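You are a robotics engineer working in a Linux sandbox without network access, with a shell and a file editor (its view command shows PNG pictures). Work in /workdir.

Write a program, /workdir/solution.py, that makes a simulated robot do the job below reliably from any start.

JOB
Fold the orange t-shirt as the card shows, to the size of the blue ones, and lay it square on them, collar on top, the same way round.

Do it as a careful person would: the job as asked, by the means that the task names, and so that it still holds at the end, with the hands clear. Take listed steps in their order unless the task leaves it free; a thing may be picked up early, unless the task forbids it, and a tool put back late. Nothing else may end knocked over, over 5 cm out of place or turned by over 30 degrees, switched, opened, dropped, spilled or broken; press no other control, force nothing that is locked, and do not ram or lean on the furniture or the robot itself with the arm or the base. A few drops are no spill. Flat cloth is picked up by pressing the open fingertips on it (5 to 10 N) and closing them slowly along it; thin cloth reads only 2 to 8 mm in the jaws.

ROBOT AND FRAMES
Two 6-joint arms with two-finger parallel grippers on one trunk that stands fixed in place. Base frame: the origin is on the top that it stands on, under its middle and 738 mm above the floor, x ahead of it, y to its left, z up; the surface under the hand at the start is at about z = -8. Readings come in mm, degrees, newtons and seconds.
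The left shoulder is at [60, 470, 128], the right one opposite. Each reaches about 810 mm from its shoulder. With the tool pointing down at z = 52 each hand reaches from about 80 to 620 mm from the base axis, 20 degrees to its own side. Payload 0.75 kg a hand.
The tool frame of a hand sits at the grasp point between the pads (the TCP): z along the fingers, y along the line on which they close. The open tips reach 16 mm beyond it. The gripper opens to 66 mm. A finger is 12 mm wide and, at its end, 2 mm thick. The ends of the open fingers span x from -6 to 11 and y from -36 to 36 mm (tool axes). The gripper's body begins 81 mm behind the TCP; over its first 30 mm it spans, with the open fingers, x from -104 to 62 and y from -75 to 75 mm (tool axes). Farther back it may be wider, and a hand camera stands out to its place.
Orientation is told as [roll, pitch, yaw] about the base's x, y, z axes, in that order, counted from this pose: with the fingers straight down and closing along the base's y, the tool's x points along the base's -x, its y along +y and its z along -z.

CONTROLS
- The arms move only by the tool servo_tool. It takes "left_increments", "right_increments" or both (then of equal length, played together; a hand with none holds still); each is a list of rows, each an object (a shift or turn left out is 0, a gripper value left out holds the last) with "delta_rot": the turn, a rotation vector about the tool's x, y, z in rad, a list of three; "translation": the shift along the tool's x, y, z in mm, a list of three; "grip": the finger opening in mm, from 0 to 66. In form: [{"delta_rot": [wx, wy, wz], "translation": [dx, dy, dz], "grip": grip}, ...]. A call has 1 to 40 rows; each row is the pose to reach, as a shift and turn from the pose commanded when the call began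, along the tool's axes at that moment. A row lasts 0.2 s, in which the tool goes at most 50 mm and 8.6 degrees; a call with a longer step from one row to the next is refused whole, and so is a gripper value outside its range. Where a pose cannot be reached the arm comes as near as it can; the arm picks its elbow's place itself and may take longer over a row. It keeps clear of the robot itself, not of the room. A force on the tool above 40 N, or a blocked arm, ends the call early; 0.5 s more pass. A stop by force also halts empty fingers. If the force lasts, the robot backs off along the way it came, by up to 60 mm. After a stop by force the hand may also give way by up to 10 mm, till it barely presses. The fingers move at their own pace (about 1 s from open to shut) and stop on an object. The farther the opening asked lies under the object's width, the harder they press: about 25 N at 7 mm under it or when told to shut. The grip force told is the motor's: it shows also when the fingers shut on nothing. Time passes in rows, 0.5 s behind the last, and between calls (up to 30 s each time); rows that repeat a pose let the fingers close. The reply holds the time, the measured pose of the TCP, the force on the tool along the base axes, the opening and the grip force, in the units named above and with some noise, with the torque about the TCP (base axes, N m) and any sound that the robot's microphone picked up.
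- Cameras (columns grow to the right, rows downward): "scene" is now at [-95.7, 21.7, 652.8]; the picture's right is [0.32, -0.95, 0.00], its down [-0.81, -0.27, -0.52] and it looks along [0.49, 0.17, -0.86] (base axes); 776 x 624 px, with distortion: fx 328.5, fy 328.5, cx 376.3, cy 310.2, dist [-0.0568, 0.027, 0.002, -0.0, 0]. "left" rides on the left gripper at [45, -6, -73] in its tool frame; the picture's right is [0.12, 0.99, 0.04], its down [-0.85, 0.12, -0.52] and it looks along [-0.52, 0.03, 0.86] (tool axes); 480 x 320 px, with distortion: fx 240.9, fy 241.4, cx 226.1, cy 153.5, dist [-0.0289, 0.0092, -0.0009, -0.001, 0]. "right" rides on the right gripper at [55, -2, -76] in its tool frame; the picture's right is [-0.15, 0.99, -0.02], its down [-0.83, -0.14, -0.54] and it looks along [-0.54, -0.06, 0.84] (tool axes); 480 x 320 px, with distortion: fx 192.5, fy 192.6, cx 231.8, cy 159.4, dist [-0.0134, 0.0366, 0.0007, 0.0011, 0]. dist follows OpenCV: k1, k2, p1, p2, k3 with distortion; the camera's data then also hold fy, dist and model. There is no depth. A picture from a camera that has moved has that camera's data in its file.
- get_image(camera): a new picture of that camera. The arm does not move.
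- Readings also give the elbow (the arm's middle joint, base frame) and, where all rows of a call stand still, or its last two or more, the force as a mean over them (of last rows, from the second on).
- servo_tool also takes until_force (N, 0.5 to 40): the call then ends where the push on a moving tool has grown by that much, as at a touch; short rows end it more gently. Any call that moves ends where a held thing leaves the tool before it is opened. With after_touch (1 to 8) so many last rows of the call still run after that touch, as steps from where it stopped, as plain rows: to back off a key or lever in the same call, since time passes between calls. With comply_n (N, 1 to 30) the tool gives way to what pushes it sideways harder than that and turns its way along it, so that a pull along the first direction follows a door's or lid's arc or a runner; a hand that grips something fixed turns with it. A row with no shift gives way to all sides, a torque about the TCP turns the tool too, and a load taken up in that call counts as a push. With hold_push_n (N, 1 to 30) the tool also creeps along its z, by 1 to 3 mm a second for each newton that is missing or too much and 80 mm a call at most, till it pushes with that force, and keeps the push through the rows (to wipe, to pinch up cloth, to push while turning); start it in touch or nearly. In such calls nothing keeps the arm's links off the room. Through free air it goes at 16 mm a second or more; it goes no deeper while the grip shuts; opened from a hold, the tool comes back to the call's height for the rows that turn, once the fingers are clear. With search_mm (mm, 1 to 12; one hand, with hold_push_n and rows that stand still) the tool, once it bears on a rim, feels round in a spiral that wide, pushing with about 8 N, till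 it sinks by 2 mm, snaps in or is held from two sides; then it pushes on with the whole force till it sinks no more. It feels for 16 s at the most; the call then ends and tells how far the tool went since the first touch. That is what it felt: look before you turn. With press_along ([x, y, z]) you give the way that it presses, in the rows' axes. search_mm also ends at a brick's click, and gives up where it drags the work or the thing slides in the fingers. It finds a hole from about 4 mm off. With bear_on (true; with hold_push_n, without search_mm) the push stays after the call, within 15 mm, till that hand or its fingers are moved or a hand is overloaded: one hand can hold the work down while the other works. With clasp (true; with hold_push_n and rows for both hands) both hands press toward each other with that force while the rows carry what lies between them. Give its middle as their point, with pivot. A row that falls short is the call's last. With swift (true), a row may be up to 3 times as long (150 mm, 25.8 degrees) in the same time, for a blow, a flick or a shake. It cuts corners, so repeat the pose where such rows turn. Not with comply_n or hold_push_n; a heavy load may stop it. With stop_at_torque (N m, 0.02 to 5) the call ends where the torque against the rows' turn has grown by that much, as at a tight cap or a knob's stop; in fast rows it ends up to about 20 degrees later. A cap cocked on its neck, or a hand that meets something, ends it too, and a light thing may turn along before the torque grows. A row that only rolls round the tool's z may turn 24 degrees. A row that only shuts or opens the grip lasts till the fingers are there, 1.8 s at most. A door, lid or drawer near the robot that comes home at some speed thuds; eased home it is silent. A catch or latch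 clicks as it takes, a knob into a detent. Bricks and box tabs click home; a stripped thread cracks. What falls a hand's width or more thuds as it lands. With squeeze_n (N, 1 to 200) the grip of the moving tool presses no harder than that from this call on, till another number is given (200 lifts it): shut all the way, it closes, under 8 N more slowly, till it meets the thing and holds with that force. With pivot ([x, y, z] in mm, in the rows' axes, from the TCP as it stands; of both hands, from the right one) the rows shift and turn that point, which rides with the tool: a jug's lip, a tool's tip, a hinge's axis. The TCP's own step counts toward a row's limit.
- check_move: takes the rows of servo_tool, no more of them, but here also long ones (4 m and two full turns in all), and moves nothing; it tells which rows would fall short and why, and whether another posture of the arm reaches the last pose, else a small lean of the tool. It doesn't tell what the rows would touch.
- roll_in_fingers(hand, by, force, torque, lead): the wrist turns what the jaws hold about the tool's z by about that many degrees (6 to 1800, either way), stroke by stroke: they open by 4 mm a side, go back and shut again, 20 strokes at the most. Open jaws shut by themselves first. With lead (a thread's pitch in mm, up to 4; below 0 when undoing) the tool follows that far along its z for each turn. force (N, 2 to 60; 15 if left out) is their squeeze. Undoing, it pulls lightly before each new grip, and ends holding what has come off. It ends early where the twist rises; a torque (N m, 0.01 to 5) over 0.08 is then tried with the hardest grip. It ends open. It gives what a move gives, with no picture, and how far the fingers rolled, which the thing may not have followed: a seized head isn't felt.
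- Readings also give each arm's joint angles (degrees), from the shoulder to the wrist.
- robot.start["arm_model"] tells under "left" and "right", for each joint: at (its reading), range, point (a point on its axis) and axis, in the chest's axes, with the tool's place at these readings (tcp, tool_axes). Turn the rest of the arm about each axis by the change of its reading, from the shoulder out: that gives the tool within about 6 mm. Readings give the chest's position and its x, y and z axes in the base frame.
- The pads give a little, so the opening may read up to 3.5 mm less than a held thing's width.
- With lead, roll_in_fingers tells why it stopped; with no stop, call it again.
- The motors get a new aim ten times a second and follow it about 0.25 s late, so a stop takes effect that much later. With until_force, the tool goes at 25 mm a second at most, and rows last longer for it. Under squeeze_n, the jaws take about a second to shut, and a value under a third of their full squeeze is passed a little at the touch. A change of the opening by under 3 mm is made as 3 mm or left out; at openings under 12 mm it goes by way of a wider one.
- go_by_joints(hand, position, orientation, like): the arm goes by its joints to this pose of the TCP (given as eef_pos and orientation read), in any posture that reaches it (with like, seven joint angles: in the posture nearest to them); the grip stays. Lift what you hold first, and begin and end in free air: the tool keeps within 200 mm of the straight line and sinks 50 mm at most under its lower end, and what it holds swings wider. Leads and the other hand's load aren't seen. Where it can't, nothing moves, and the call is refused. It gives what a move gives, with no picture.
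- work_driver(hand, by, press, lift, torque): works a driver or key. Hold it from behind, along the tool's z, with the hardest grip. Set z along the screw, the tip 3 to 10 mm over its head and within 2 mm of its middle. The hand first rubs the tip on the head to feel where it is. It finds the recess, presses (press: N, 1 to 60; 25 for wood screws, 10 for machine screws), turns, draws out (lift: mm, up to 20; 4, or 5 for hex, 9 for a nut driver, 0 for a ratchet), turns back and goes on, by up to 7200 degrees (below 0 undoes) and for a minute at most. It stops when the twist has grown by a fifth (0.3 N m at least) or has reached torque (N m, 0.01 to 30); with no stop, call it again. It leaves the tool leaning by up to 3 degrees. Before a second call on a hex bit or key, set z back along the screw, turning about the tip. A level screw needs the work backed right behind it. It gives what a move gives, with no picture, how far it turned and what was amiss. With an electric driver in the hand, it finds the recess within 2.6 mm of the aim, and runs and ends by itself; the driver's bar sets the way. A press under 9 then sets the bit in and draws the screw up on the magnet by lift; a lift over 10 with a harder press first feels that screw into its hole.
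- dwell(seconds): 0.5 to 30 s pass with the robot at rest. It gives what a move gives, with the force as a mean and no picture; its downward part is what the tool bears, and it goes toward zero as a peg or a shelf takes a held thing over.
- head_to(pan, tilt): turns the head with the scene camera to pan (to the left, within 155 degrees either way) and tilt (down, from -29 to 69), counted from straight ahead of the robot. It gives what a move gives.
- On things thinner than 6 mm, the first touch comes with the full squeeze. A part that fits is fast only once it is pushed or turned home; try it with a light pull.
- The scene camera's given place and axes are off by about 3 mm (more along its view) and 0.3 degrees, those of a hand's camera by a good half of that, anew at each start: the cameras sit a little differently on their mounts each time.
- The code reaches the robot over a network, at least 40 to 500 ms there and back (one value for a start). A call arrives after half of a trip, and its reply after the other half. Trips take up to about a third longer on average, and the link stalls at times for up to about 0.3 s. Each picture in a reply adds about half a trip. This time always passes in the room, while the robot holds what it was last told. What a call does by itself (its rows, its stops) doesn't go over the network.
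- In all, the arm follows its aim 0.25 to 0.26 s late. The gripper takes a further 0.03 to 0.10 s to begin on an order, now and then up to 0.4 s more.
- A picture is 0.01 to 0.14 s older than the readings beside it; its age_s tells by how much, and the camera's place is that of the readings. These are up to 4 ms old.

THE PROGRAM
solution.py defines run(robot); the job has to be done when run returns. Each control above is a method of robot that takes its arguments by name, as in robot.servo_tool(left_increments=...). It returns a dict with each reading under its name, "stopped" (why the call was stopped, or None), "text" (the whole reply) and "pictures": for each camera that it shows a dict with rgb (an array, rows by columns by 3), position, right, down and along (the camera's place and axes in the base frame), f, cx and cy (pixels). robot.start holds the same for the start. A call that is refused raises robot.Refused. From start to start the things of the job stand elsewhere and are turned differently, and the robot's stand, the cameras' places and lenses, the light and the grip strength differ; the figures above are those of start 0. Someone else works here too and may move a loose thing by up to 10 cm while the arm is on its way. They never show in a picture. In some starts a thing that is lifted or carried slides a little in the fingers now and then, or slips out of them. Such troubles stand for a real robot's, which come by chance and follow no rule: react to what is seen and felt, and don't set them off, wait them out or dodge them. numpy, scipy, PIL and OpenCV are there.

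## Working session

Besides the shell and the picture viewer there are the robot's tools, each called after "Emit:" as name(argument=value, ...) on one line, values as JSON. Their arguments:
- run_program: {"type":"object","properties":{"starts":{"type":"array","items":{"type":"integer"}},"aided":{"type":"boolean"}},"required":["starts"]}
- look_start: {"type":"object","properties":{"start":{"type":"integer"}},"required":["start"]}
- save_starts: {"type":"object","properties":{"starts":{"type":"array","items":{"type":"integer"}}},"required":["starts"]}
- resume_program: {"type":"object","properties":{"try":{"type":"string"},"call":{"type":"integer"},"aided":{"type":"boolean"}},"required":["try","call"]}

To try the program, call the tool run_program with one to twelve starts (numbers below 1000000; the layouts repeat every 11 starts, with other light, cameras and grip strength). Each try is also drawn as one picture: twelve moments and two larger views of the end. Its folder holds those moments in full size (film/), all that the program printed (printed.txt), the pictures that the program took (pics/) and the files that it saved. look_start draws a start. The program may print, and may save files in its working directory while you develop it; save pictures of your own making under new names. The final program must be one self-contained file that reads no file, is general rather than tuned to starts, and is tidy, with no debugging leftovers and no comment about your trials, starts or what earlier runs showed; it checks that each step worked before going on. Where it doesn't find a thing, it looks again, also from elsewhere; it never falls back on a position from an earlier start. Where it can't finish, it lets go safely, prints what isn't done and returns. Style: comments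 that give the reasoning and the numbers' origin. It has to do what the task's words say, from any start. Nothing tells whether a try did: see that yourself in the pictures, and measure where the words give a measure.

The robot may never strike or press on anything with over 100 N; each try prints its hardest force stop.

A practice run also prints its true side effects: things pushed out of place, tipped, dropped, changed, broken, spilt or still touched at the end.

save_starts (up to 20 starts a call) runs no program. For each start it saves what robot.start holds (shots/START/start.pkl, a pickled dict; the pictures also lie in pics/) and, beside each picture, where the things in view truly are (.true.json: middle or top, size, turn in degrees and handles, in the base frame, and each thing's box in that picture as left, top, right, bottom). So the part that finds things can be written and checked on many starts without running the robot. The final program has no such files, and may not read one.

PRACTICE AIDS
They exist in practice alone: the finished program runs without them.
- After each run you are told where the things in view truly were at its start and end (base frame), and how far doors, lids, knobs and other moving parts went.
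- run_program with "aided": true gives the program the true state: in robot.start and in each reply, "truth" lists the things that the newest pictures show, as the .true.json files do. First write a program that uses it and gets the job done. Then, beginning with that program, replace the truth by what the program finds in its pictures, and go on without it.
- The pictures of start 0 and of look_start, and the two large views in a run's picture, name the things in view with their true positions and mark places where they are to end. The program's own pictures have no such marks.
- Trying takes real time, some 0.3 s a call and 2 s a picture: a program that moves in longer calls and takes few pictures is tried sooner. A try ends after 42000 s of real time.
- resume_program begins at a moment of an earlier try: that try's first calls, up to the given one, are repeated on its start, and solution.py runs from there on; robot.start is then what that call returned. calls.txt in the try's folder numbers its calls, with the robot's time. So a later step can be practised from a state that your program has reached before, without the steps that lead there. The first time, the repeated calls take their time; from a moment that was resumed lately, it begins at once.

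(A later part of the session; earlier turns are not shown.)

```bash
cd /workdir && cat src/50_spreading.py src/60_folding.py
```

```text
# ---------------------------------------------------------------------------
# Step 1 of the card: face down, spread flat.
# ---------------------------------------------------------------------------

HEM_X = 122.0    # the spread shirt reaches from here, just before the trunk, to the end of the arms' common reach


class Spreading(Handling):
    def feel_table(self):
        """Sets both hands down on bare spots, a little deeper each time, till the table holds them up."""
        colours = level_map(self.picture(), 0.0)
        room = ndimage.distance_transform_edt(~(largest(is_orange(colours)) | largest(is_blue(colours))))
        aims = {}
        for hand in HANDS:
            spots = np.array([(x, y * SIDE[hand]) for y in (130, 200, 270, 340) for x in (440, 480, 330, 140)], float)
            spot = spots[np.argmax(np.minimum(value_at(room, spots), 60))]
            aims[hand] = changed(parked(hand), to=at(spot, 0), yaw=heading(outward(hand, spot)), grip=20)
        aims = self.hover(aims, 20)
        for z in range(-2, -40, -5):
            self.arms.go({**{hand: changed(aim, z=z) for hand, aim in aims.items()}, "step": 8})
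            self.floor = {hand: self.arms.measured(hand)[2] for hand in HANDS}
            if min(self.floor.values()) > z + 1.5:
                break
        self.table = float(np.mean(list(self.floor.values())))
        self.park()

    def place_pile(self, picture):
        """Finds the pile, and from it the side of the table and the lane in which there is room to work."""
        self.pile = find_pile(picture, self.table)
        self.far_hand = "left" if self.pile.middle[1] < 0 else "right"
        self.pile_hand = OTHER[self.far_hand]
        self.side = SIDE[self.far_hand]
        x, y = self.pile.points[:, 0], self.pile.points[:, 1] * self.side
        self.edge = float(y.max())
        self.lane = self.side * max(0.0, float((y + np.interp(x - HEM_X, [215, 235, 320], [172, 205, 243])).max()))

    def survey(self):
        for hand in HANDS:
            self.arms.jump(hand, parked(hand))
        self.robot.head_to(pan=0, tilt=54)
        self.feel_table()
        self.place_pile(self.picture())

    def draw_out(self):
        """Takes the heap in its middle and drags it away from the pile, so that an end of the shirt trails."""
        arms, side = self.arms, self.side
        middle = self.look(35).points.mean(0)
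        hand = self.far_hand if middle[1] * side > -30 else self.pile_hand
        aim = changed(parked(hand), to=at(middle, self.table + 48), yaw=heading(outward(hand, middle)))
        arms.go({hand: changed(aim, z=140)}, {hand: aim, "step": 35},
                *[{hand: changed(aim, by=[0, 0, -1.5 * k], grip=0)} for k in (1, 2, 3, 4)],
                {hand: changed(aim, z=200, grip=0)})
        self.check_hold([hand])
        y = max(-70, self.edge + 80)
        arms.go({hand: self.carried(hand, [320, side * y, 370])},
                {hand: self.carried(hand, [320, side * (y + 320), 45]), "step": 45})
        self.let_go([hand])

    def pass_on(self, hand):
        """Lets the shirt hang from one hand, trails its lowest point on the table and takes that with the other."""
        arms, other = self.arms, OTHER[hand]
        if hand == self.pile_hand:
            y = max(-90, self.edge + 60)
            hang, end = np.array([255, 150]), np.array([255 + np.sqrt(250**2 - (150 - y) ** 2), y])
        else:
            hang = np.array([300, max(-20, self.edge + 90)])
            end = hang + [0, 270]
        hang, end = hang * [1, self.side], end * [1, self.side]
        if arms.aim[other][6] == 0:
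            aside = arms.aim[hand][:2] + 50 * SIDE[hand] * unit(self.span())
            arms.go({hand: self.carried(hand, at(aside, 330))},
                    {hand: self.carried(hand, at(aside, 420)), other: changed(arms.aim[other], grip=50)})
        arms.go({hand: self.carried(hand, at(hang, 520)), other: parked(other)}, {},
                {hand: self.carried(hand, at(end, 250)), "step": 40})
        self.check_hold([hand])
        shirt = self.look()
        self.pinch(shirt, {other: corner_grip(shirt, shirt.farthest([0, SIDE[other]]), 17)})

    def lay_diagonally(self, shirt, direction):
        """From any grip the lowest point is a far end of the shirt, so passing it on ends with one hand at a
        corner of the hem and the other at the opposite shoulder.  Laid down so, it shows a third corner."""
        arms, side = self.arms, self.side
        tip = shirt.farthest(direction)
        if not self.stances({self.pile_hand: corner_grip(shirt, tip, 17)}, 90)[1]:
            self.fetch(shirt, tip, np.array([300, side * max(0, self.edge + 80)]) - tip)
            shirt = self.look()
            tip = shirt.farthest([0, -side])
        self.pinch(shirt, {self.pile_hand: corner_grip(shirt, tip, 17)}, slack=90)
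        self.pass_on(self.pile_hand)
        self.pass_on(self.far_hand)
        y = side * (max(-90, self.edge + 45) + 235)
        arms.go(self.pair([360, y], 340, 400))
        width = self.stretch(480)
        arms.go(self.pair([490, y], 310, width), {**self.pair([225, y], 30, width), "step": 45})
        self.let_go(HANDS)
        return "diagonal" if width > 450 else "unknown"

    def lay_by_corners(self, shirt, left, right):
        """Lets the shirt hang from two corners, if it can be with the left hand at the first, and lays it
        down toward the robot.  Their distance tells whether they are the hem's or end a side."""
        for a, b in ((left, right), (right, left)):
            grips = {hand: corner_grip(shirt, tip, 13, 40) for hand, tip in zip(HANDS, (a, b))}
            if abs(wrap(heading(a - b) - 90)) < 140 and self.stances(grips, 90)[1]:
                break
        else:
            self.fetch(shirt, max(left, right, key=np.linalg.norm), np.array([300, self.lane]) - (left + right) / 2)
            return "unknown"
        self.pinch(shirt, grips, slack=90)
        self.lift_pair(np.array([340, self.lane]), 445)
        width = self.stretch(max(340, np.linalg.norm(self.span())))

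        def leg(x, z, step=45):
            return {**self.pair([x, self.lane], z, width), "step": step}

        if width > 322:
            self.arms.go(leg(530, 430), leg(225, 45), leg(170, 14, 30))
        else:
            # Hanging sleeves flop to the side that last faced the table.  A dip the
            # other way round brings them to the upper side, where they fall open.
            self.arms.go(leg(530, self.dip, 40), leg(550, 425))
            self.robot.snap()  #DEV
            self.arms.go(leg(HEM_X + 70, 40), leg(HEM_X, 12, 30))
        self.let_go(HANDS, away={hand: np.array([-6, 15 * SIDE[hand]]) for hand in HANDS})
        return "side" if width > 322 else "hem"

    def fetch(self, shirt, tip, way):
        hand = "left" if tip[1] + way[1] / 2 > 0 else "right"
        self.pinch(shirt, {hand: corner_grip(shirt, tip)}, slack=90)
        self.arms.go({hand: self.carried(hand, at(tip + way, 50))})
        self.let_go([hand])

    def draw_sleeves(self, shirt, spread):
        """Draws the sleeves apart and a little forward, which takes the folds out of the shoulders."""
        self.pinch(shirt, {hand: corner_grip(shirt, shirt.farthest(SIDE[hand] * spread.across + 0.6 * spread.along), 11, 36)
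                           for hand in HANDS}, lift=20)
        pull = {hand: SIDE[hand] * spread.across * 18 + spread.along * 12 for hand in HANDS}
        self.arms.go({hand: changed(self.arms.aim[hand], by=at(pull[hand], 0)) for hand in HANDS}, {})
        self.let_go(HANDS, away={hand: 0.5 * pull[hand] for hand in HANDS})

    def turn_face_down(self, shirt, spread):
        """Lays the shirt sideways from the shoulders, front first, so that the hem can be taken the other way round."""
        grips = {hand: corner_grip(shirt, shirt.farthest(0.5 * SIDE[hand] * spread.across + spread.along,
                                                          spread.place(spread.length - 25, 130 * SIDE[hand]), 30)) for hand in HANDS}
        self.pinch(shirt, grips)
        width = dist(grips["left"].point, grips["right"].point)
        angle, y = 90 - 90 * self.side, max(-40, self.edge + 70)
        self.lift_pair(np.array([300, self.side * y]), 420, angle)
        self.arms.go({**self.pair([290, self.side * 220], 130, width, angle), "step": 40},
                     self.pair([290, self.side * 220], 60, width, angle))
        self.let_go(HANDS)

    def spread_step(self, shirt, done):
        """Takes the next step toward the spread shirt; returns its name, or None when the shirt lies ready."""
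        hem, side = shirt.hem(), self.side
        if done[-1] == "diagonal":
            corner, third = shirt.farthest([-0.3, -side]), shirt.farthest([1, -0.5 * side])
            if dist(corner, third) > 170:
                likely_hem = shirt.notch(corner, third) < 18 and dist(corner, third) < HEM + 20
                return self.lay_by_corners(shirt, *((third, corner) if side > 0 or (likely_hem and self.prefer) else (corner, third)))
        elif done[-1] == "side" and hem is None:
            hem = (shirt.farthest([side, -1.5 * side]), shirt.farthest([-side, -1.5 * side]))[::-1]
        if hem is None or dist(*hem) < 170:
            return self.lay_diagonally(shirt, [(0.8, 0, -0.5)[len(done) % 3], -side])
        spread = Spread(shirt) if shirt.area > 100000 and abs(heading(hem[0] - hem[1]) - 90) < 25 else None
        if spread is None or spread.length < 355:
            return self.lay_by_corners(shirt, *(hem[::-1] if shirt.print_area() > 300 and done[-1] != "turn" else hem))
        log('spread', spread.width, spread.length, heading(spread.along), shirt.area, *spread.sleeves.values())  #DEV
        if shirt.print_area() > 1500:
            self.turn_face_down(shirt, spread)
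            return "turn"
        if (spread.length < 405 or spread.width < 280 or min(spread.sleeves.values()) < 195) and done[-2:] != ["hem", "hem"] and done[-1] != "sleeves":
            return self.lay_by_corners(shirt, *hem)
        if done[-1] != "sleeves" and self.draw:
            self.draw_sleeves(shirt, spread)
            return "sleeves"
        return None


# ---------------------------------------------------------------------------
# Steps 2 to 4 of the card.
# ---------------------------------------------------------------------------


class Folding(Spreading):
    def sweep(self, points, z, lean=0.0, step=32, turn=0.0):
        """A leg that takes holding hands to points at a height above the table."""
        return {**apart({hand: self.tilted(hand, at(point, self.floor[hand] + z), lean, turn)
                         for hand, point in points.items()}), "step": step}

    def fold_side(self, shirt, spread, side):
        """Folds one side in by its sleeve and its corner of the hem; the edge stays taut between the hands."""
        arms, inward = self.arms, -side * spread.across
        corner, sleeve = shirt.farthest(-inward - spread.along), shirt.farthest(0.6 * spread.along - inward)
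        sleeve_hand = "left" if side > 0 else "right"
        hem_hand = OTHER[sleeve_hand]
        grips = {sleeve_hand: edge_grip(sleeve, -shirt.pointing(sleeve), 22), hem_hand: corner_grip(shirt, corner, 11, 34)}
        shifts = self.pinch(shirt, grips, slack=60, lift=14)
        self.robot.snap(*HANDS)  #DEV
        # The first fold is also the chance to draw the shirt to where both hands reach its other side.
        drag = -inward * (np.clip(abs(spread.origin[1]) - 50, 0, 60) if side != self.side else 0)
        half = self.pile.width / 2
        hinges, radii = {}, {}
        for hand, grip in grips.items():
            radii[hand] = side * spread.local(grip.point)[1] - half
            hinges[hand] = grip.point + shifts[hand] + drag + radii[hand] * inward
        log('fold', drag, *radii.values(), [g.scoop for g in grips.values()])  #DEV

        def leg(across, up, rest, lean):
            return {**apart({hand: self.tilted(hand, at(
                hinges[hand] + inward * (across * radii[hand] - max(across, 0) * 20) - spread.along * 6 * (hand == hem_hand),
                self.floor[hand] + up * radii[hand] + rest + (5 if hand == sleeve_hand else 0)),
                -inward * lean * (1 if hand == hem_hand else 0.3)) for hand in HANDS}), "step": 32}

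        arms.go(leg(-0.75, 0.5, 35, 35), leg(0, 0.75, 28, 70))
        self.robot.snap()  #DEV
        arms.go(leg(0.9, 0.2, 32, 70), leg(1, 0, 20, 60))
        self.robot.snap('scene', hem_hand)  #DEV
        self.check_hold(HANDS)
        self.let_go(HANDS, away={hand: 20 * inward for hand in HANDS}, opening=24)
        spread.origin = spread.origin + drag

    def end_grips(self, shirt, oblong, end, depth):
        """Grips of both hands on one end of an oblong (1 at the collar, -1 opposite), a little in from its corners."""
        u, v = oblong.local(shirt.points)
        u, grips = end * u, {}
        for side in (1, -1):
            out = np.median(border(u, side * v, u.max() - 60, u.max() - 25)) - 24
            edge = oblong.place(end * np.median(border(side * v, u, out - 10, out + 10)), side * out)
            grips["left" if side * oblong.along[0] > 0 else "right"] = edge_grip(edge, -end * oblong.along, depth)
        return grips

    def fold_hem_up(self, shirt, along):
        arms, strip = self.arms, Oblong(shirt.points, along)
        log('strip', strip.width, strip.length, heading(strip.along))  #DEV
        grips = self.end_grips(shirt, strip, -1, 26)
        shifts = self.pinch(shirt, grips, slack=45, lift=14)
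        self.robot.snap(*HANDS)  #DEV
        apart_by = dist(grips["left"].point, grips["right"].point) + 8

        def leg(frame, u, z, lean=0):
            return self.sweep({hand: frame.place(u, SIDE[hand] * apart_by / 2) + shifts[hand] for hand in HANDS},
                              z, -lean * frame.along)

        arms.go(leg(strip, 45, 120), leg(strip, 50, 215), leg(strip, 120, 195))
        self.check_hold(HANDS)
        lying = self.look().points
        lying = Oblong(lying[strip.local(lying)[0] > strip.local(lying)[0].max() - 70], strip.along)
        collar = Frame(lying.place(lying.length, 0), strip.along)
        log('collar', collar.origin, strip.local(collar.origin))  #DEV
        collar = Frame(np.array(self.robot.T['neck'][:2]) + 4 * strip.along, strip.along)  #DEV
        arms.go(leg(collar, -130, 135, 10), leg(collar, -55, 65, 20), leg(collar, -28, 28, 20))
        self.robot.snap()  #DEV
        self.let_go(HANDS, away={hand: 25 * strip.along for hand in HANDS}, opening=26)

    def turn_over(self, shirt, along):
        arms, packet = self.arms, Oblong(shirt.points, along)
        log('packet', packet.width, packet.length, heading(packet.along))  #DEV
        grips = self.end_grips(shirt, packet, 1, 40)
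        shifts = self.pinch(shirt, grips, slack=30, lift=14)
        self.robot.snap('scene', *HANDS)  #DEV
        apart_by = dist(grips["left"].point, grips["right"].point) + 6

        def leg(u, z, lean=0):
            return self.sweep({hand: packet.place(u, SIDE[hand] * apart_by / 2) + shifts[hand] for hand in HANDS},
                              z, lean * packet.along)

        arms.go(leg(packet.length - 50, 120), leg(packet.length - 50, 225))
        self.robot.snap()  #DEV
        arms.go(leg(packet.length - 70, 180, 15), leg(packet.length - 140, 120, 30))
        self.robot.snap()  #DEV
        arms.go(leg(packet.length - 220, 50, 45), leg(packet.length - 250, 16, 45))
        self.robot.snap()  #DEV
        self.let_go(HANDS, away={hand: -40 * packet.along for hand in HANDS}, opening=40)


Job = Folding
```

```bash
cd /workdir && for f in dev/b2.py dev/b3.py dev/b4.py dev/fit1.py dev/reach2.py dev/res.py dev/build.sh dev/trace.py dev/exp5.py; do echo "=== $f"; cat $f; done
```

```text
=== dev/b2.py
def body(job, robot):
    arms = job.arms; base = {h: changed(arms.aim[h], lean=[0, -24 * SIDE[h]], yaw=-90 * SIDE[h]) for h in HANDS}
    def leg(x, z, lean=0):
        return {**{h: pitched(changed(base[h], to=[x], z=job.floor[h] + z), [lean, 0]) for h in HANDS}, 'step': 32}
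    arms.go(leg(410, 215, 10), leg(390, 165, 15), leg(320, 110, 30), leg(250, 50, 38), leg(225, 16, 38))
    robot.snap('scene', 'left')
    job.let_go(HANDS, away={hand: np.array([-40., 0]) for hand in HANDS}, opening=40)
    job.look(14)
=== dev/b3.py
def body(job, robot):
    arms = job.arms; shirt = job.look(14); job.pile = find_pile(shirt.picture, job.table)
    job.pinch_options = dict(squeeze_n=20)
    job.correction = lambda hand, *a: np.array({'left': (2, 1.5), 'right': (-4, 4.5)}[hand])
    grips = {'left': edge_grip(np.array([385, 76.]), np.array([0, -1.]), 36), 'right': edge_grip(np.array([385, -100.]), np.array([0, 1.]), 44)}
    shifts = job.pinch(shirt, grips, lift=14, aims={h: np.array([*grips[h].point, job.floor[h], 0, 0, -SIDE[h] * 22, 0]) for h in HANDS})
    robot.snap()
    def leg(x, z, lean, turn):
        return {**{hand: np.array([*(np.array([x, -8 + SIDE[hand] * 56]) + shifts[hand]), job.floor[hand] + z, -SIDE[hand] * turn, 0, -SIDE[hand] * lean, 0]) for hand in HANDS}, 'step': 32}
    arms.go(leg(380, 40, 40, 15), leg(375, 110, 55, 60), leg(390, 205, 55, 90))
    robot.snap()
    arms.go(leg(375, 150, 55, 110), leg(315, 100, 55, 140), leg(255, 50, 48, 170), leg(230, 16, 42, 180))
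    robot.snap('scene', 'left')
    job.let_go(HANDS, away={hand: np.array([0, 50. * SIDE[hand]]) for hand in HANDS}, opening=40)
    job.look(14)
=== dev/b4.py
def body(job, robot):
    arms = job.arms; shirt = job.look(14); pile = job.pile = find_pile(shirt.picture, job.table)
    def pair(c, phi, z):
        return {h: np.array([*(c + SIDE[h] * 62 * toward(phi)), job.floor[h] + z, phi - 90 - 90 * SIDE[h], *(-26 * SIDE[h] * toward(phi)), 60.]) for h in HANDS}
    def stroke(c0, c1, p0, p1):
        arms.go(pair(c0, p0, 80), {**pair(c0, p0, 6), 'step': 30}, *[{**pair(c0 + k * (c1 - c0), p0 + k * (p1 - p0), 6), 'step': 25} for k in np.linspace(0, 1, 7)])
        robot.snap()
        job.park()
    stroke(shirt.points.mean(0), np.array([300, -100.]), 60, 150)
    shirt = job.look(14)
    stroke(shirt.points.mean(0), np.array([300, -170.]), 60, 150)
    job.look(14)
    # curved push
    L = 'left'; goal = np.array([320, 130.]); turn = 50.
    way = goal - pile.middle; d = toward(heading(way) - turn / 2); n = pile.across
    through = pile.middle - left_of(d) * np.radians(turn) / np.linalg.norm(way) * 75**2
    contact = through - d * ((through - pile.middle) @ n + pile.width / 2) / (d @ n)
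    log('contact', contact, pile.local(contact))
    def aim(k, back=0, z=7):
        r = contact - back * n - pile.middle
        p = pile.middle + k * way + np.linalg.norm(r) * toward(heading(r) + k * turn)
        return {L: np.array([*p, job.floor[L] + z, heading(n) + k * turn, *(25 * toward(heading(n) + k * turn)), 66.]), 'step': 30}
    arms.go({**aim(0, 22, 80), 'step': 48}, aim(0, 22), *[aim(k) for k in np.linspace(0, 1, 6)])
    robot.snap()
    arms.go(aim(1, 20), aim(1, 20, 80)); job.park()
    p = find_pile(job.picture(), job.table); log('pile', p.middle, heading(p.along), robot.B)
=== dev/fit1.py
from data import *
import time
HALF = np.array([(0, 150), (255, 147), (250, 190), (335, 228), (395, 135), (430, 52), (421, 0)], float)
PATTERN = np.vstack([HALF, HALF[-2::-1] * [1, -1]])
def table():
    inside=np.zeros((260,260),np.uint8); cv2.fillPoly(inside,[np.round((PATTERN[:,::-1]-[0,215])/4+130).astype(np.int32)],1)
    d=4*np.where(inside,.5-ndimage.distance_transform_edt(inside),ndimage.distance_transform_edt(1-inside)-.5)+2
    n=heading(np.gradient(ndimage.gaussian_filter(d,1.5)))
    al=np.exp(-(wrap(n[...,None]-np.arange(72)*5)/22)**2)
    return (np.exp(-(d/np.where(d<0,16,9))**2)[...,None]*al-np.clip((d-6)/12,0,4)[...,None]).astype(np.float32)
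TB=table()
def outline(sh):
    c=max(cv2.findContours(sh.mask.astype(np.uint8),cv2.RETR_EXTERNAL,cv2.CHAIN_APPROX_NONE)[0],key=len)[:,0].astype(float)
    c=ndimage.gaussian_filter1d([MAP_X,MAP_Y]-c[:,::-1],4,axis=0,mode='wrap')
    t=np.roll(c,-1,0)-c; L=np.cumsum(np.linalg.norm(t,axis=1)); k=np.searchsorted(L,np.arange(0,L[-1],10))
    return c[k],heading(t[k].T)-90
def fit(sh):
    P,N=outline(sh); mid=sh.points.mean(0); res=[]
    sh_=np.stack(np.meshgrid(np.arange(-24,25,2),np.arange(-24,25,2)),-1).reshape(-1,2)
    for a in range(0,360,5):
        uv=np.round(np.column_stack(Frame(mid,toward(a)).local(P))/4).astype(int)+130
        i=np.clip(uv[None]+sh_[:,None],0,259)
        sc=TB[i[...,0],i[...,1],np.round((N-a)/5).astype(int)%72].sum(1); k=sc.argmax()
        res.append((sc[k],a,Frame(Frame(mid,toward(a)).place(*(-4*sh_[k]-[215,0])),toward(a))))
    res.sort(key=lambda r:-r[0]); sec=[r for r in res if abs(wrap(r[1]-res[0][1]))>40][0]
    return res[0],sec
if __name__=='__main__':
    ims=[]; t=time.time()
    for s in looks(sys.argv[1]):
        sh=Shirt(load(s),s['z']+4)
        if not int(sys.argv[2])*1000<=sh.area<int(sys.argv[3])*1000: continue
        (sc,a,F),sec=fit(sh)
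        im,f=crop(u8(sh.colours),sh.points.mean(0),290,.33)
        poly(im,f,[F.place(*q) for q in PATTERN],(0,0,255))
        for q in s['T']['own_corners'][:2]: cv2.circle(im,f(q),2,(255,0,0),-1)
        im=label(im,f"{s['name']} {sh.area//1000} {sc:.0f}/{sec[0]:.0f}",.42); ims.append((sc,im))
    ims.sort(key=lambda x:-x[0]); grid([i for _,i in ims],10); print(len(ims),time.time()-t)
=== dev/reach2.py
from lib import *
def pose(F,u,z,pitch,leans):
    s=np.sign(F.along[0]); out={}
    for h,l in zip(HANDS,leans):
        inward=-SIDE[h]*s*F.across
        yaw=-90*SIDE[h]+wrap(heading(inward)+90*SIDE[h])
        out[h]=pitched(np.array([*F.place(u,SIDE[h]*s*68),z,yaw,*(l*inward),0]),-pitch*F.along)
    return out
def cost(c,h,leans):
    F=Frame(np.array(c)-106*toward(h),toward(h)); worst=0
    for u,z,p in ((0,240,0),(5,205,10),(75,150,25),(171,56,35),(215,60,35)):
        A=pose(F,u,z,p,leans); B={k:within_reach(k,a) for k,a in A.items()}
        if any(b is None for b in B.values()): return 99
        bl=[balls(k,b) for k,b in B.items()]
        if gap(*bl)<17 or min(map(mast_gap,bl))<22: return 99
        worst=max(worst,*(dist(A[k][4:6],B[k][4:6]) for k in HANDS))
    return worst
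ys=range(240,-241,-60)
for h in (0,28,-14,180,136,-122,90):
    print('h',h,list(ys))
    for x in (360,320,280,240,200):
        print(x,' '.join(f'{cost((x,y),h,(25,25)):2.0f}' for y in ys),' | ',' '.join(f'{min(cost((x,y),h,l) for l in ((25,25),(38,11),(11,38))):2.0f}' for y in ys))
=== dev/res.py
# res.py TRY CALL body.py : builds solution.py that restores the job state of that moment and runs body(job, robot)
import sys,pickle,glob,numpy as np
tr,call,body=sys.argv[1],int(sys.argv[2]),sys.argv[3]
S=pickle.load(open(f'/workdir/runs/{tr}/shots.pkl','rb'))
s=min(S,key=lambda s:abs(s['n']-call)); assert s['n']==call,[x['n'] for x in S]
def plain(v):
    if isinstance(v,dict): return {k:plain(x) for k,x in v.items()}
    return v.tolist() if hasattr(v,'tolist') else v
src=''.join(open(f).read() for f in sorted(glob.glob('/workdir/src/*.py'))+['/workdir/dev/trace.py',body])
src+=f'''
def run(robot):
    robot = Spy(robot); robot.n = {call}; job = robot.job = Job(robot)
    vars(job).update({plain(s['job'])!r})
    job.arms.aim = {{h: np.array(v) for h, v in {plain(s['st'])!r}.items()}}; job.arms.unsure = set()
    if type(robot.r).__name__ == 'Mock': robot.r.restore(job, tool_pose)
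    try: body(job, robot)
    except Trouble as e: log('TROUBLE', e); robot.snap()
'''
open('/workdir/solution.py','w').write(src)
=== dev/build.sh
#!/bin/sh
cd /workdir && cat src/*.py dev/trace.py dev/ids.py $1 > solution.py
=== dev/trace.py


# ===== development tracing (not part of the final program) =====
import pickle as _pickle, time as _time, sys as _sys
np.set_printoptions(precision=1, suppress=True, linewidth=220)
_LOG = open('log.txt', 'w', buffering=1)
def log(*a): _LOG.write(' '.join(f'{x:.2f}' if isinstance(x, float) else str(x) for x in a) + '\n')
class Spy:
    def __init__(s, robot):
        s.r = robot; s.start = robot.start; s.Refused = robot.Refused; s.n = 0; s.t0 = _time.time(); s.T = None; s.B = None; s.shots = []; s.job = None; s.marks = []; s.see(robot.start)
    def see(s, o):
        for th in o.get('truth') or []:
            if 'orange' in th['name']: s.T = th
        b = [th for th in o.get('truth') or [] if 'blue' in th['name']]
        if b: s.B = max(b, key=lambda t: t['top_z'])
    def __getattr__(s, name):
        def call(**kw):
            f = _sys._getframe(1); st = []
            while f and f.f_code.co_name not in ('run', '<module>'):
                if f.f_code.co_name not in ('go', '_play', 'do', 'attempt', 'picture', 'look', 'snap', 'work', '<lambda>', 'spread_step'): st.append(f.f_code.co_name)
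                f = f.f_back
            tag = '.'.join(st[:3][::-1])
            try: o = getattr(s.r, name)(**kw)
            except s.Refused as e: log('REFUSED', tag, e); raise
            s.n += 1; s.see(o)
            line = f"{s.n} t={o.get('time_s')} r={_time.time()-s.t0:.0f} {name[:5]} {tag}"
            for h in HANDS:
                if name != 'check_move' and (h + '_increments' in kw or kw.get('hand') == h):
                    a = Arms.__new__(Arms); a.reply = o
                    line += f" | {h[0]} {a.measured(h)} g{o[h+'_grip_force']:.0f} F{np.round(o[h+'_ft_force']).astype(int)}"
            if name == 'get_image':
                p = o['pictures'][kw['camera']]
                s.shots.append(dict(tag=tag, n=s.n, cam=kw['camera'], pic={k: v for k, v in p.items() if k != 'rgb'}, T=s.T, B=s.B, marks=[],
                                    st={h: v.copy() for h, v in s.job.arms.aim.items()}, z=getattr(s.job, 'table', -5), yc=getattr(s.job, 'lane', 0),
                                    job={k: v for k, v in vars(s.job).items() if isinstance(v, (int, float, str, dict))}))
                s.save()
                if s.T and kw['camera'] == 'scene': line += f" {np.array(s.T['own_corners'] + [s.T['neck']]).astype(int).tolist()} open {s.T['lies_open']} top {s.T['top_z']}"
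            log(' '.join(line.split()))
            extra = [x for x in o['text'].split('\n') if x and not x.startswith(('time_s', 'left_', 'right_', 'chest', 'head', 'left joints', 'right joints', 'stops so', 'picture'))]
            if extra and name != 'get_image': log('   TEXT', extra)
            return o
        return call
    def note(s, *a):
        log('   note', *a); s.shots[-1]['note'] = a; s.save()
    def snap(s, *cams):
        for c in cams or ['scene']: s.get_image(camera=c); s.shots[-1]['snap'] = True; s.save()
    def save(s): _pickle.dump(s.shots, open('shots.pkl', 'wb'))
    def mark(s, *pts):
        sc = [x for x in s.shots if x['cam'] == 'scene' and not x.get('snap')]
        if sc: sc[-1]['marks'].append(np.array([np.asarray(p, float)[:2] for p in pts])); s.save()
=== dev/exp5.py
def run(robot):
    sid = start_id(robot); k = min(sid, 11)
    robot = Spy(robot); job = robot.job = Folding(robot)
    job.dip = (205, 255)[k // 6]; job.draw = k % 2 == 1; job.side_grip = k // 2 % 2; job.hem_grip = k % 3; job.turn_grip = (k + k // 3) % 3; job.prefer = k not in (6,)
    log('variants dip', job.dip, 'draw', job.draw, 'side', job.side_grip, 'hem', job.hem_grip, 'turn', job.turn_grip)
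    job.survey()
    def attempt(f, tries=1):
        for _ in range(tries):
            try: return f()
            except Trouble as e:
                log('TROUBLE', e); job.let_go(HANDS)
        return 'trouble'
    import os
    if os.environ.get('FLAT'):
        robot.r.flat(HEM_X - 12, job.lane); done = ['hem', 'hem']
    else:
        attempt(job.draw_out)
        done = ['a', 'b', attempt(lambda: job.lay_diagonally(job.look(), [0, -job.side]))]
    while done[-1]:
        shirt = job.look()
        if job.arms.reply['time_s'] > 215 and done[-1] not in ('hem', 'sleeves') or job.arms.reply['time_s'] > 250: return
        done.append(attempt(lambda: job.spread_step(shirt, done))); log('STEP', done[-1])
    spread = Spread(shirt)
    attempt(lambda: job.fold_side(job.look(), spread, -job.side), 2)
    attempt(lambda: job.fold_side(job.look(), spread, job.side), 2)
    if attempt(lambda: job.fold_hem_up(job.look(8), spread), 2): return
    attempt(lambda: job.turn_onto_pile(job.look(14), spread), 2)
    job.look(50)
```

```bash
cd /workdir && for f in dev/mock.py dev/runmock.py dev/data.py dev/looks.py dev/seq.py dev/wide.py dev/b1.py dev/pile2.py; do echo "=== $f"; cat $f; done; ls runs | tr '\n' ' '
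```

```text
=== dev/mock.py
"""Crude offline stand-in: ideal arms + single-layer PBD cloth. Only for catching coding errors."""
import sys,pickle,json,os; sys.path.insert(0,'/workdir/dev')
from util import *
from scipy.spatial import Delaunay
HALF=np.array([[0,0],[147,0],[140,255],[172,240],[222,305],[128,385],[55,402],[50,412],[0,400]],float)
if os.path.exists('/workdir/dev/half.npy'): HALF=np.load('/workdir/dev/half.npy')
POLY=np.vstack([HALF[1:],(HALF*[-1,1])[-2:0:-1]])
def mesh(h=19):
    B=np.vstack([np.linspace(a,b,max(1,round(np.linalg.norm(b-a)/h)),endpoint=False) for a,b in zip(POLY,np.roll(POLY,-1,0))])
    c=POLY.astype(np.float32)
    I=[(x+(j%2)*h/2,y) for j,y in enumerate(np.arange(0,430,h*.866)) for x in np.arange(-14*h,260,h)]
    U=np.vstack([B,[p for p in I if cv2.pointPolygonTest(c,(float(p[0]),float(p[1])),True)>h*.5]])
    T=Delaunay(U).simplices; T=T[[cv2.pointPolygonTest(c,tuple(map(float,U[t].mean(0))),True)>1 for t in T]]
    return U,T
U,TRI=mesh()
ED={}
for t in TRI:
    for k in range(3): ED.setdefault(tuple(sorted((t[k],t[k-1]))),[]).append(t[k-2])
E=np.array(list(ED)); EB=np.array([v for v in ED.values() if len(v)==2])
def colour(E):
    out=[]
    for e in E:
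        for used,l in out:
            if e[0] not in used and e[1] not in used: used.update(e); l.append(e); break
        else: out.append((set(e),[e]))
    return [(np.array(l)[:,0],np.array(l)[:,1],np.linalg.norm(U[np.array(l)[:,0]]-U[np.array(l)[:,1]],axis=1)) for _,l in out]
CE,CB=colour(E),colour(EB)
near=lambda p:int(np.linalg.norm(U-p,axis=1).argmin())
KEY=[near(HALF[1]*[-1,1]),near(HALF[1]),near(HALF[4]),near(HALF[4]*[-1,1]),near(HALF[-1])]
class Mock:
    class Refused(Exception): pass
    def __init__(s,start,state='heap',seed=0,sol=None):
        s.rng=np.random.default_rng(seed); s.sol=sol
        s0=pickle.load(open(f'/workdir/shots/{start}/start.pkl','rb')); s.cam=s0['pictures']['scene']
        th=json.load(open(f'/workdir/shots/{start%11}/pics/000_scene.true.json'))['things']
        s.blue=sorted([t for t in th if 'blue' in t['name']],key=lambda t:t['top_z']); c=[t for t in th if 'orange' in t['name']][0]['centre']
        s.z=s.blue[1]['top_z']-40; s.t=0; s.busy=0; s.pics=[]
        s.pose={h:(np.array(s0[h+'_eef_pos'],float),rpy(*s0[h+'_orientation'])) for h in('left','right')}
        s.grip={h:66. for h in s.pose}; s.held={}; s.land=np.zeros(len(U))
        s.pilepoly=np.array(s.blue[1]['corners'],np.float32)[:,:2]
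        if state=='heap':
            a=s.rng.uniform(0,6.28); W=(U-U.mean(0))@np.array([[np.cos(a),np.sin(a)],[-np.sin(a),np.cos(a)]])*[1,s.rng.choice([-1,1])]
            s.X=np.column_stack([W+c[:2],np.full(len(U),s.z+450.)])+s.rng.normal(0,2,(len(U),3)); s.V=np.zeros_like(s.X)
            i=s.rng.integers(len(U)); p=np.array([c[0],c[1],s.z+450.]); s.X+=p-s.X[i]
            for k in range(260): s.step({0:([i],(p-[0,0,max(0,k-120)*3])[None])})
            for k in range(30): s.step({})
        else:
            y0=100 if s.blue[1]['centre'][1]<0 else -90
            s.X=np.column_stack([U[:,1]+120,y0-U[:,0]*(-1 if state=='down' else 1),np.full(len(U),s.z+2.)]); s.V=np.zeros_like(s.X)
        s.start={**s.reply(),'arm_model':s0['arm_model'],'pictures':{'scene':s.render()}}
    def restore(s,job,tool_pose):
        s.head_to(0,54); s.flat(110,job.lane)
        for h,a in job.arms.aim.items(): s.pose[h]=tool_pose(a); s.grip[h]=a[6]
    def flat(s,x,y):
        s.X=np.column_stack([U[:,1]+x,y+U[:,0],np.full(len(U),s.z+2.)]); s.V=np.zeros_like(s.X); s.held={}
    def step(s,pins,dt=.02):
        s.V[:,2]-=9810*dt; s.V*=.93; P=s.X+s.V*dt; w=np.ones(len(U))
        for i,p in pins.values(): w[i]=0; P[i]=p
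        a=s.pilepoly; e=np.roll(a,-1,0)-a; d=s.X[:,None,:2]-a; cr=e[:,0]*d[...,1]-e[:,1]*d[...,0]
        floor=s.z+2+38*((cr>0).all(1)|(cr<0).all(1))
        on=(P[:,2]<floor)&(w>0); P[on,:2]=s.X[on,:2]; P[on,2]=floor[on]+s.rng.uniform(0,.5,on.sum()); w[on]=.3
        for it in range(3):
            for i,p in pins.values():
                d=P-p[0]; L=np.linalg.norm(d,axis=1)+1e-9; P-=d*(np.maximum(0,1-1.02*np.linalg.norm(U-U[i[0]],axis=1)/L)*(w>0))[:,None]
            for grp,k in([(CB,.12)] if it==0 else [])+[(CE,1.)]:
                for a,b,r in grp:
                    d=P[a]-P[b]; L=np.sqrt((d*d).sum(1))+1e-9; d*=(k*(L-r)/L/(w[a]+w[b]+1e-9))[:,None]
                    P[a]-=d*w[a,None]; P[b]+=d*w[b,None]
            P[:,2]=np.maximum(P[:,2],floor)
        m=P[:,:2]-s.X[:,:2]; L=np.linalg.norm(m,axis=1)+1e-9; P[on,:2]-=(m*np.minimum(1,1.2/L)[:,None])[on]
        s.clock=getattr(s,'clock',0)+1; s.land[P[:,2]>floor+14]=s.clock
        s.V=(P-s.X)/dt; s.X=P
    def truth(s):
        X=np.round(s.X)
        return [dict(name='orange t-shirt',centre=X.mean(0).round().tolist(),own_corners=X[KEY[:4]].tolist(),neck=X[KEY[4]].tolist(),top_z=X[:,2].max(),lies_open=.5,corners=X[KEY[:4]].tolist())]+s.blue[::-1]
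    def reply(s):
        o={'stopped':None,'text':'','pictures':{},'time_s':round(s.t,1),'truth':s.truth()}
        for h,(p,R) in s.pose.items():
            o[h+'_eef_pos']=s.actual(h).tolist(); o[h+'_orientation']=Rot.from_matrix(R@DOWN).as_euler('xyz',degrees=True).tolist()
            o[h+'_opening']=max(s.grip[h],4 if h in s.held else 0); o[h+'_grip_force']=20*(s.grip[h]<1); o[h+'_ft_force']=[0,0,4+max(0,s.actual(h)[2]-p[2])]
        return o
    def actual(s,h):
        p,R=s.pose[h]; p=p+[0,0,max(0,s.z-(p[2]+16*R[2,2]))]
        if len(s.held)==2:
            o='left' if h=='right' else 'right'; d=p+16*R[:,2]-s.pose[o][0]-16*s.pose[o][1][:,2]; L=np.linalg.norm(d)
            m=np.linalg.norm(U[s.held[h]][:,None]-U[s.held[o]][None],axis=-1).min()+10
            if L>m: p=p-d/L*(L-m)*.4
        return p
    def go_by_joints(s,hand,position,orientation):
        s.pose[hand]=(np.array(position),rpy(*orientation)); s.t+=1.5; return s.reply()
    def dwell(s,seconds): s.t+=seconds; return s.reply()
    def check_move(s,**k): return {**s.reply(),'text':'all rows are reached'}
    def head_to(s,pan,tilt):
        a,t=np.radians([pan,tilt]); u=np.array([np.cos(a),np.sin(a),0]); al=u*np.cos(t)-[0,0,np.sin(t)]; r=np.array([u[1],-u[0],0])
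        s.cam={**s.cam,'along':al,'right':r,'down':np.cross(al,r),'position':np.array([-88,70*u[1],657.])}; s.t+=1.2; return s.reply()
    def servo_tool(s,swift=False,**kw):
        inc={k.split('_')[0]:v for k,v in kw.items() if k.endswith('increments')}; json.dumps(kw)
        n={len(v) for v in inc.values()}; assert len(n)==1 and 1<=max(n)<=40
        base=dict(s.pose); f=3 if swift else 1; awake=0
        for k in range(max(n)+2):
            prev={h:s.actual(h)+16*s.pose[h][1][:,2] for h in s.pose}
            for h,rows in inc.items():
                r=rows[min(k,len(rows)-1)]; p0,R0=base[h]; p=p0+R0@r['translation']; R=R0@Rot.from_rotvec(r['delta_rot']).as_matrix()
                assert np.linalg.norm(p-s.pose[h][0])<=50*f and np.degrees(Rot.from_matrix(R.T@s.pose[h][1]).magnitude())<=8.6*f
                s.pose[h]=(p,R); g=r.get('grip',s.grip[h]); assert 0<=g<=66
                tip=p+16*R[:,2]
                if tip[2]<s.z-20: print('MOCK: deep',h,tip)
                if g<3 and s.grip[h]>=3:
                    d=np.linalg.norm(s.X[:,:2]-tip[:2],axis=1)+np.maximum(0,abs(s.X[:,2]-tip[2])-50)
                    i=np.nonzero(d<max(13,d.min()+1))[0]
                    if d.min()<22: s.held[h]=i[np.argsort(d[i])]
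                if g>8: s.held.pop(h,None)
                s.grip[h]=g
            if s.held: awake=4
            if awake:
                awake-=1; s.busy+=.2; cur={h:s.actual(h)+16*s.pose[h][1][:,2] for h in s.held}
                for j in range(1,11): s.step({h:(i,np.tile(prev[h]+(cur[h]-prev[h])*j/10+[0,0,4],(len(i),1))) for h,i in s.held.items()})
            s.t+=.2
        return s.reply()
    def render(s):
        im=np.full((624,776,3),200,np.uint8); px=lambda P:np.round(project(s.cam,P)*16).astype(np.int32)
        for t in s.blue:
            C=np.array(t['corners'],float); i=np.argsort(C[:,2]); a=C[i[:2],:2].mean(0); b=C[i[2:],:2].mean(0); u=(b-a)/np.linalg.norm(b-a); v=np.array([-u[1],u[0]])
            f=lambda L:px(np.array([[*(a+u*y+v*x),t['top_z']-10] for x,y in L]))
            cv2.fillPoly(im,[f([(-75,8),(75,8),(82,16),(89,195),(55,212),(50,222),(25,213),(0,211),(-25,213),(-50,222),(-55,212),(-89,195),(-82,16)])],(70,110,180),cv2.LINE_AA,4)
            cv2.polylines(im,[f([(55*np.cos(q),212-52*np.sin(q)) for q in np.linspace(0,3.14,12)])],False,(55,88,145),6,cv2.LINE_AA,4)
        X=s.X; n=np.cross(X[TRI[:,1]]-X[TRI[:,0]],X[TRI[:,2]]-X[TRI[:,0]]); front=(n*(s.cam['position']-X[TRI[:,0]])).sum(1)>0
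        c=U[TRI].mean(1); fish=((c[:,0]/52)**2+((c[:,1]-275)/24)**2<1)&~front; wave=(abs(c[:,0])<55)&(abs(c[:,1]-228)<5)&~front
        uv=px(X)
        for k in np.argsort(s.land[TRI].mean(1)+X[TRI,2].mean(1)*.01):
            cv2.fillConvexPoly(im,uv[TRI[k]],(205,205,195) if fish[k] else (70,55,65) if wave[k] else (190,110,40),8,4)
        s.pics.append(im); return {**s.cam,'rgb':im}
    def get_image(s,camera): s.t+=.2; return {**s.reply(),'pictures':{camera:s.render()}}
=== dev/runmock.py
import sys,os,runpy,time,shutil,traceback; sys.path.insert(0,'/workdir/dev')
from mock import *
state=sys.argv[1]
for st in map(int,sys.argv[2].split(',')):
    d=f'/workdir/runs/mock_start{st}'; shutil.rmtree(d,ignore_errors=True); os.makedirs(d+'/pics'); os.chdir(d); t=time.time()
    m=Mock(st,state,seed=st+100*int(sys.argv[3]) if len(sys.argv)>3 else st)
    try: runpy.run_path('/workdir/solution.py')['run'](m)
    except Exception: traceback.print_exc()
    S=pickle.load(open('shots.pkl','rb')) if os.path.exists('shots.pkl') else []
    for k,(im,s) in enumerate(zip(m.pics[1:],S)): cv2.imwrite(f'pics/{k+1:03d}_{s["cam"]}.png',im[:,:,::-1])
    print('start',st,'robot s',round(m.t),'busy',round(m.busy),'real',round(time.time()-t))
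=== dev/data.py
import sys; sys.path.insert(0,'/workdir/dev')
from lib import *
from sh2 import dirs
def looks(runs, lo=20, tags=('',)):
    out=[]
    for r in runs.split(','):
        for d in dirs(r,'all'):
            if not os.path.exists(d+'/shots.pkl'): continue
            last=None
            for s in shots(d):
                if s['cam']=='scene' and s['n']>lo and s['tag'] in tags and not s.get('snap'):
                    key=np.array(s['T']['own_corners']) if s.get('T') else None
                    if key is not None and last is not None and abs(key-last).max()<12: continue
                    last=key; s['name']=f"{r[1:]}:{d.split('start')[1]}#{s['n']}"; out.append(s)
    return out
=== dev/looks.py
import sys; sys.path.insert(0,'/workdir/dev')
from sh2 import *
run,starts=sys.argv[1:3]; res=float(sys.argv[3]) if len(sys.argv)>3 else 2.6; ncol=int(sys.argv[4]) if len(sys.argv)>4 else 8
snap=len(sys.argv)>5 and sys.argv[5]=='1'; lo=int(sys.argv[6]) if len(sys.argv)>6 else 20
ims=[]
for d in dirs(run,starts):
    S=shots(d); row=[tile(d,s,res,(280,300)) for s in S if s['cam']=='scene' and s['n']>lo and (s['tag']=='' or (snap and s.get('snap')))]
    ims+=row
grid(ims,ncol)
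=== dev/seq.py
import sys; sys.path.insert(0,'/workdir/dev')
from sh2 import *
# seq.py run start:lo-hi,start:lo-hi res ncol half
run=sys.argv[1]; res=float(sys.argv[3]); ncol=int(sys.argv[4]); h=int(sys.argv[5]) if len(sys.argv)>5 else 200
ims=[]
for part in sys.argv[2].split(','):
    st,r=part.split(':'); lo,hi=map(int,r.split('-'))
    for d in dirs(run,st):
        ims+=[tile(d,s,res,(h,h)) for s in shots(d) if lo<=s['n']<=hi and (s['cam']=='scene' or len(sys.argv)>6)]
grid(ims,ncol)
=== dev/wide.py
import sys; sys.path.insert(0,'/workdir/dev')
from sh2 import *
# wide.py run start:lo-hi res ncol cx cy hx hy dz
run=sys.argv[1]; res=float(sys.argv[3]); ncol=int(sys.argv[4]); cx,cy,hx,hy,dz=map(float,sys.argv[5:10])
ims=[]
for part in sys.argv[2].split(','):
    st,r=part.split(':'); lo,hi=map(int,r.split('-'))
    for d in dirs(run,st):
        ims+=[tile(d,{**s,'snap':False},res,(hx,hy),(cx,cy),dz) for s in shots(d) if lo<=s['n']<=hi and s['cam']=='scene']
grid(ims,ncol)
=== dev/b1.py
def body(job, robot):
    shirt = job.look(); job.pile = find_pile(shirt.picture, job.table); spread = Spread(shirt)
    job.fold_side(shirt, spread, -job.side)
    job.fold_side(job.look(), spread, job.side)
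    job.fold_hem_up(job.look(8), spread.along)
    job.turn_over(job.look(14), spread.along)
    job.look(14)
=== dev/pile2.py
from data import *
for r in ('010','011'):
  for d in dirs(r,'all'):
    S=[s for s in shots(d) if s['cam']=='scene' and s['tag'] in('survey','draw_out')]
    if not S: continue
    s=S[-1]; p=load(s); t=s['z']; P=find_pile(p,t)
    m=largest(is_blue(level_map(p,t+10)))&largest(is_blue(level_map(p,t+30))); Q=Oblong(places(m),P.along)
    c=np.array(s['B']['centre'][:2]); st=int(d.split('start')[1])
    th=[x for x in json.load(open(f'/workdir/shots/{st}/pics/000_scene.true.json'))['things'] if 'blue' in x['name']]; lo=np.array(min(th,key=lambda x:x['top_z'])['centre'][:2])
    loc=lambda O,c:np.array(Frame(O.middle,O.along).local(c))
    print(d[-11:],f'top-t {s["B"]["top_z"]-t:.0f} old {P.width:.0f} {P.length:.0f} {heading(P.along):.0f}',loc(P,c),f'new {Q.width:.0f} {Q.length:.0f} {heading(Q.along):.0f}',loc(Q,c),'lower',loc(Q,lo))
002_start1 003_start6 004_start0 004_start10 004_start2 004_start4 004_start7 004_start9 005_start4 005_start6 005_start7 005_start9 006_start0 006_start1 006_start10 006_start17 006_start2 006_start3 006_start4 006_start5 006_start6 006_start7 006_start8 006_start9 007_start2 008_start2 009_start0 009_start1 009_start10 009_start17 009_start2 009_start3 009_start4 009_start5 009_start6 009_start7 009_start8 009_start9 010_start0 010_start1 010_start10 010_start17 010_start2 010_start3 010_start4 010_start5 010_start6 010_start7 010_start8 010_start9 011_start0 011_start1 011_start10 011_start17 011_start2 011_start3 011_start4 011_start5 011_start6 011_start7 011_start8 011_start9 012_start6 013_start7 014_start6 015_start6 016_start6 017_start6 018_start6 019_start6 020_start6 021_start6 022_start6 023_start6 024_start6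 025_start6 mock_start0 mock_start1 mock_start10 mock_start17 mock_start2 mock_start3 mock_start4 mock_start5 mock_start6 mock_start7 mock_start8 mock_start9 
```

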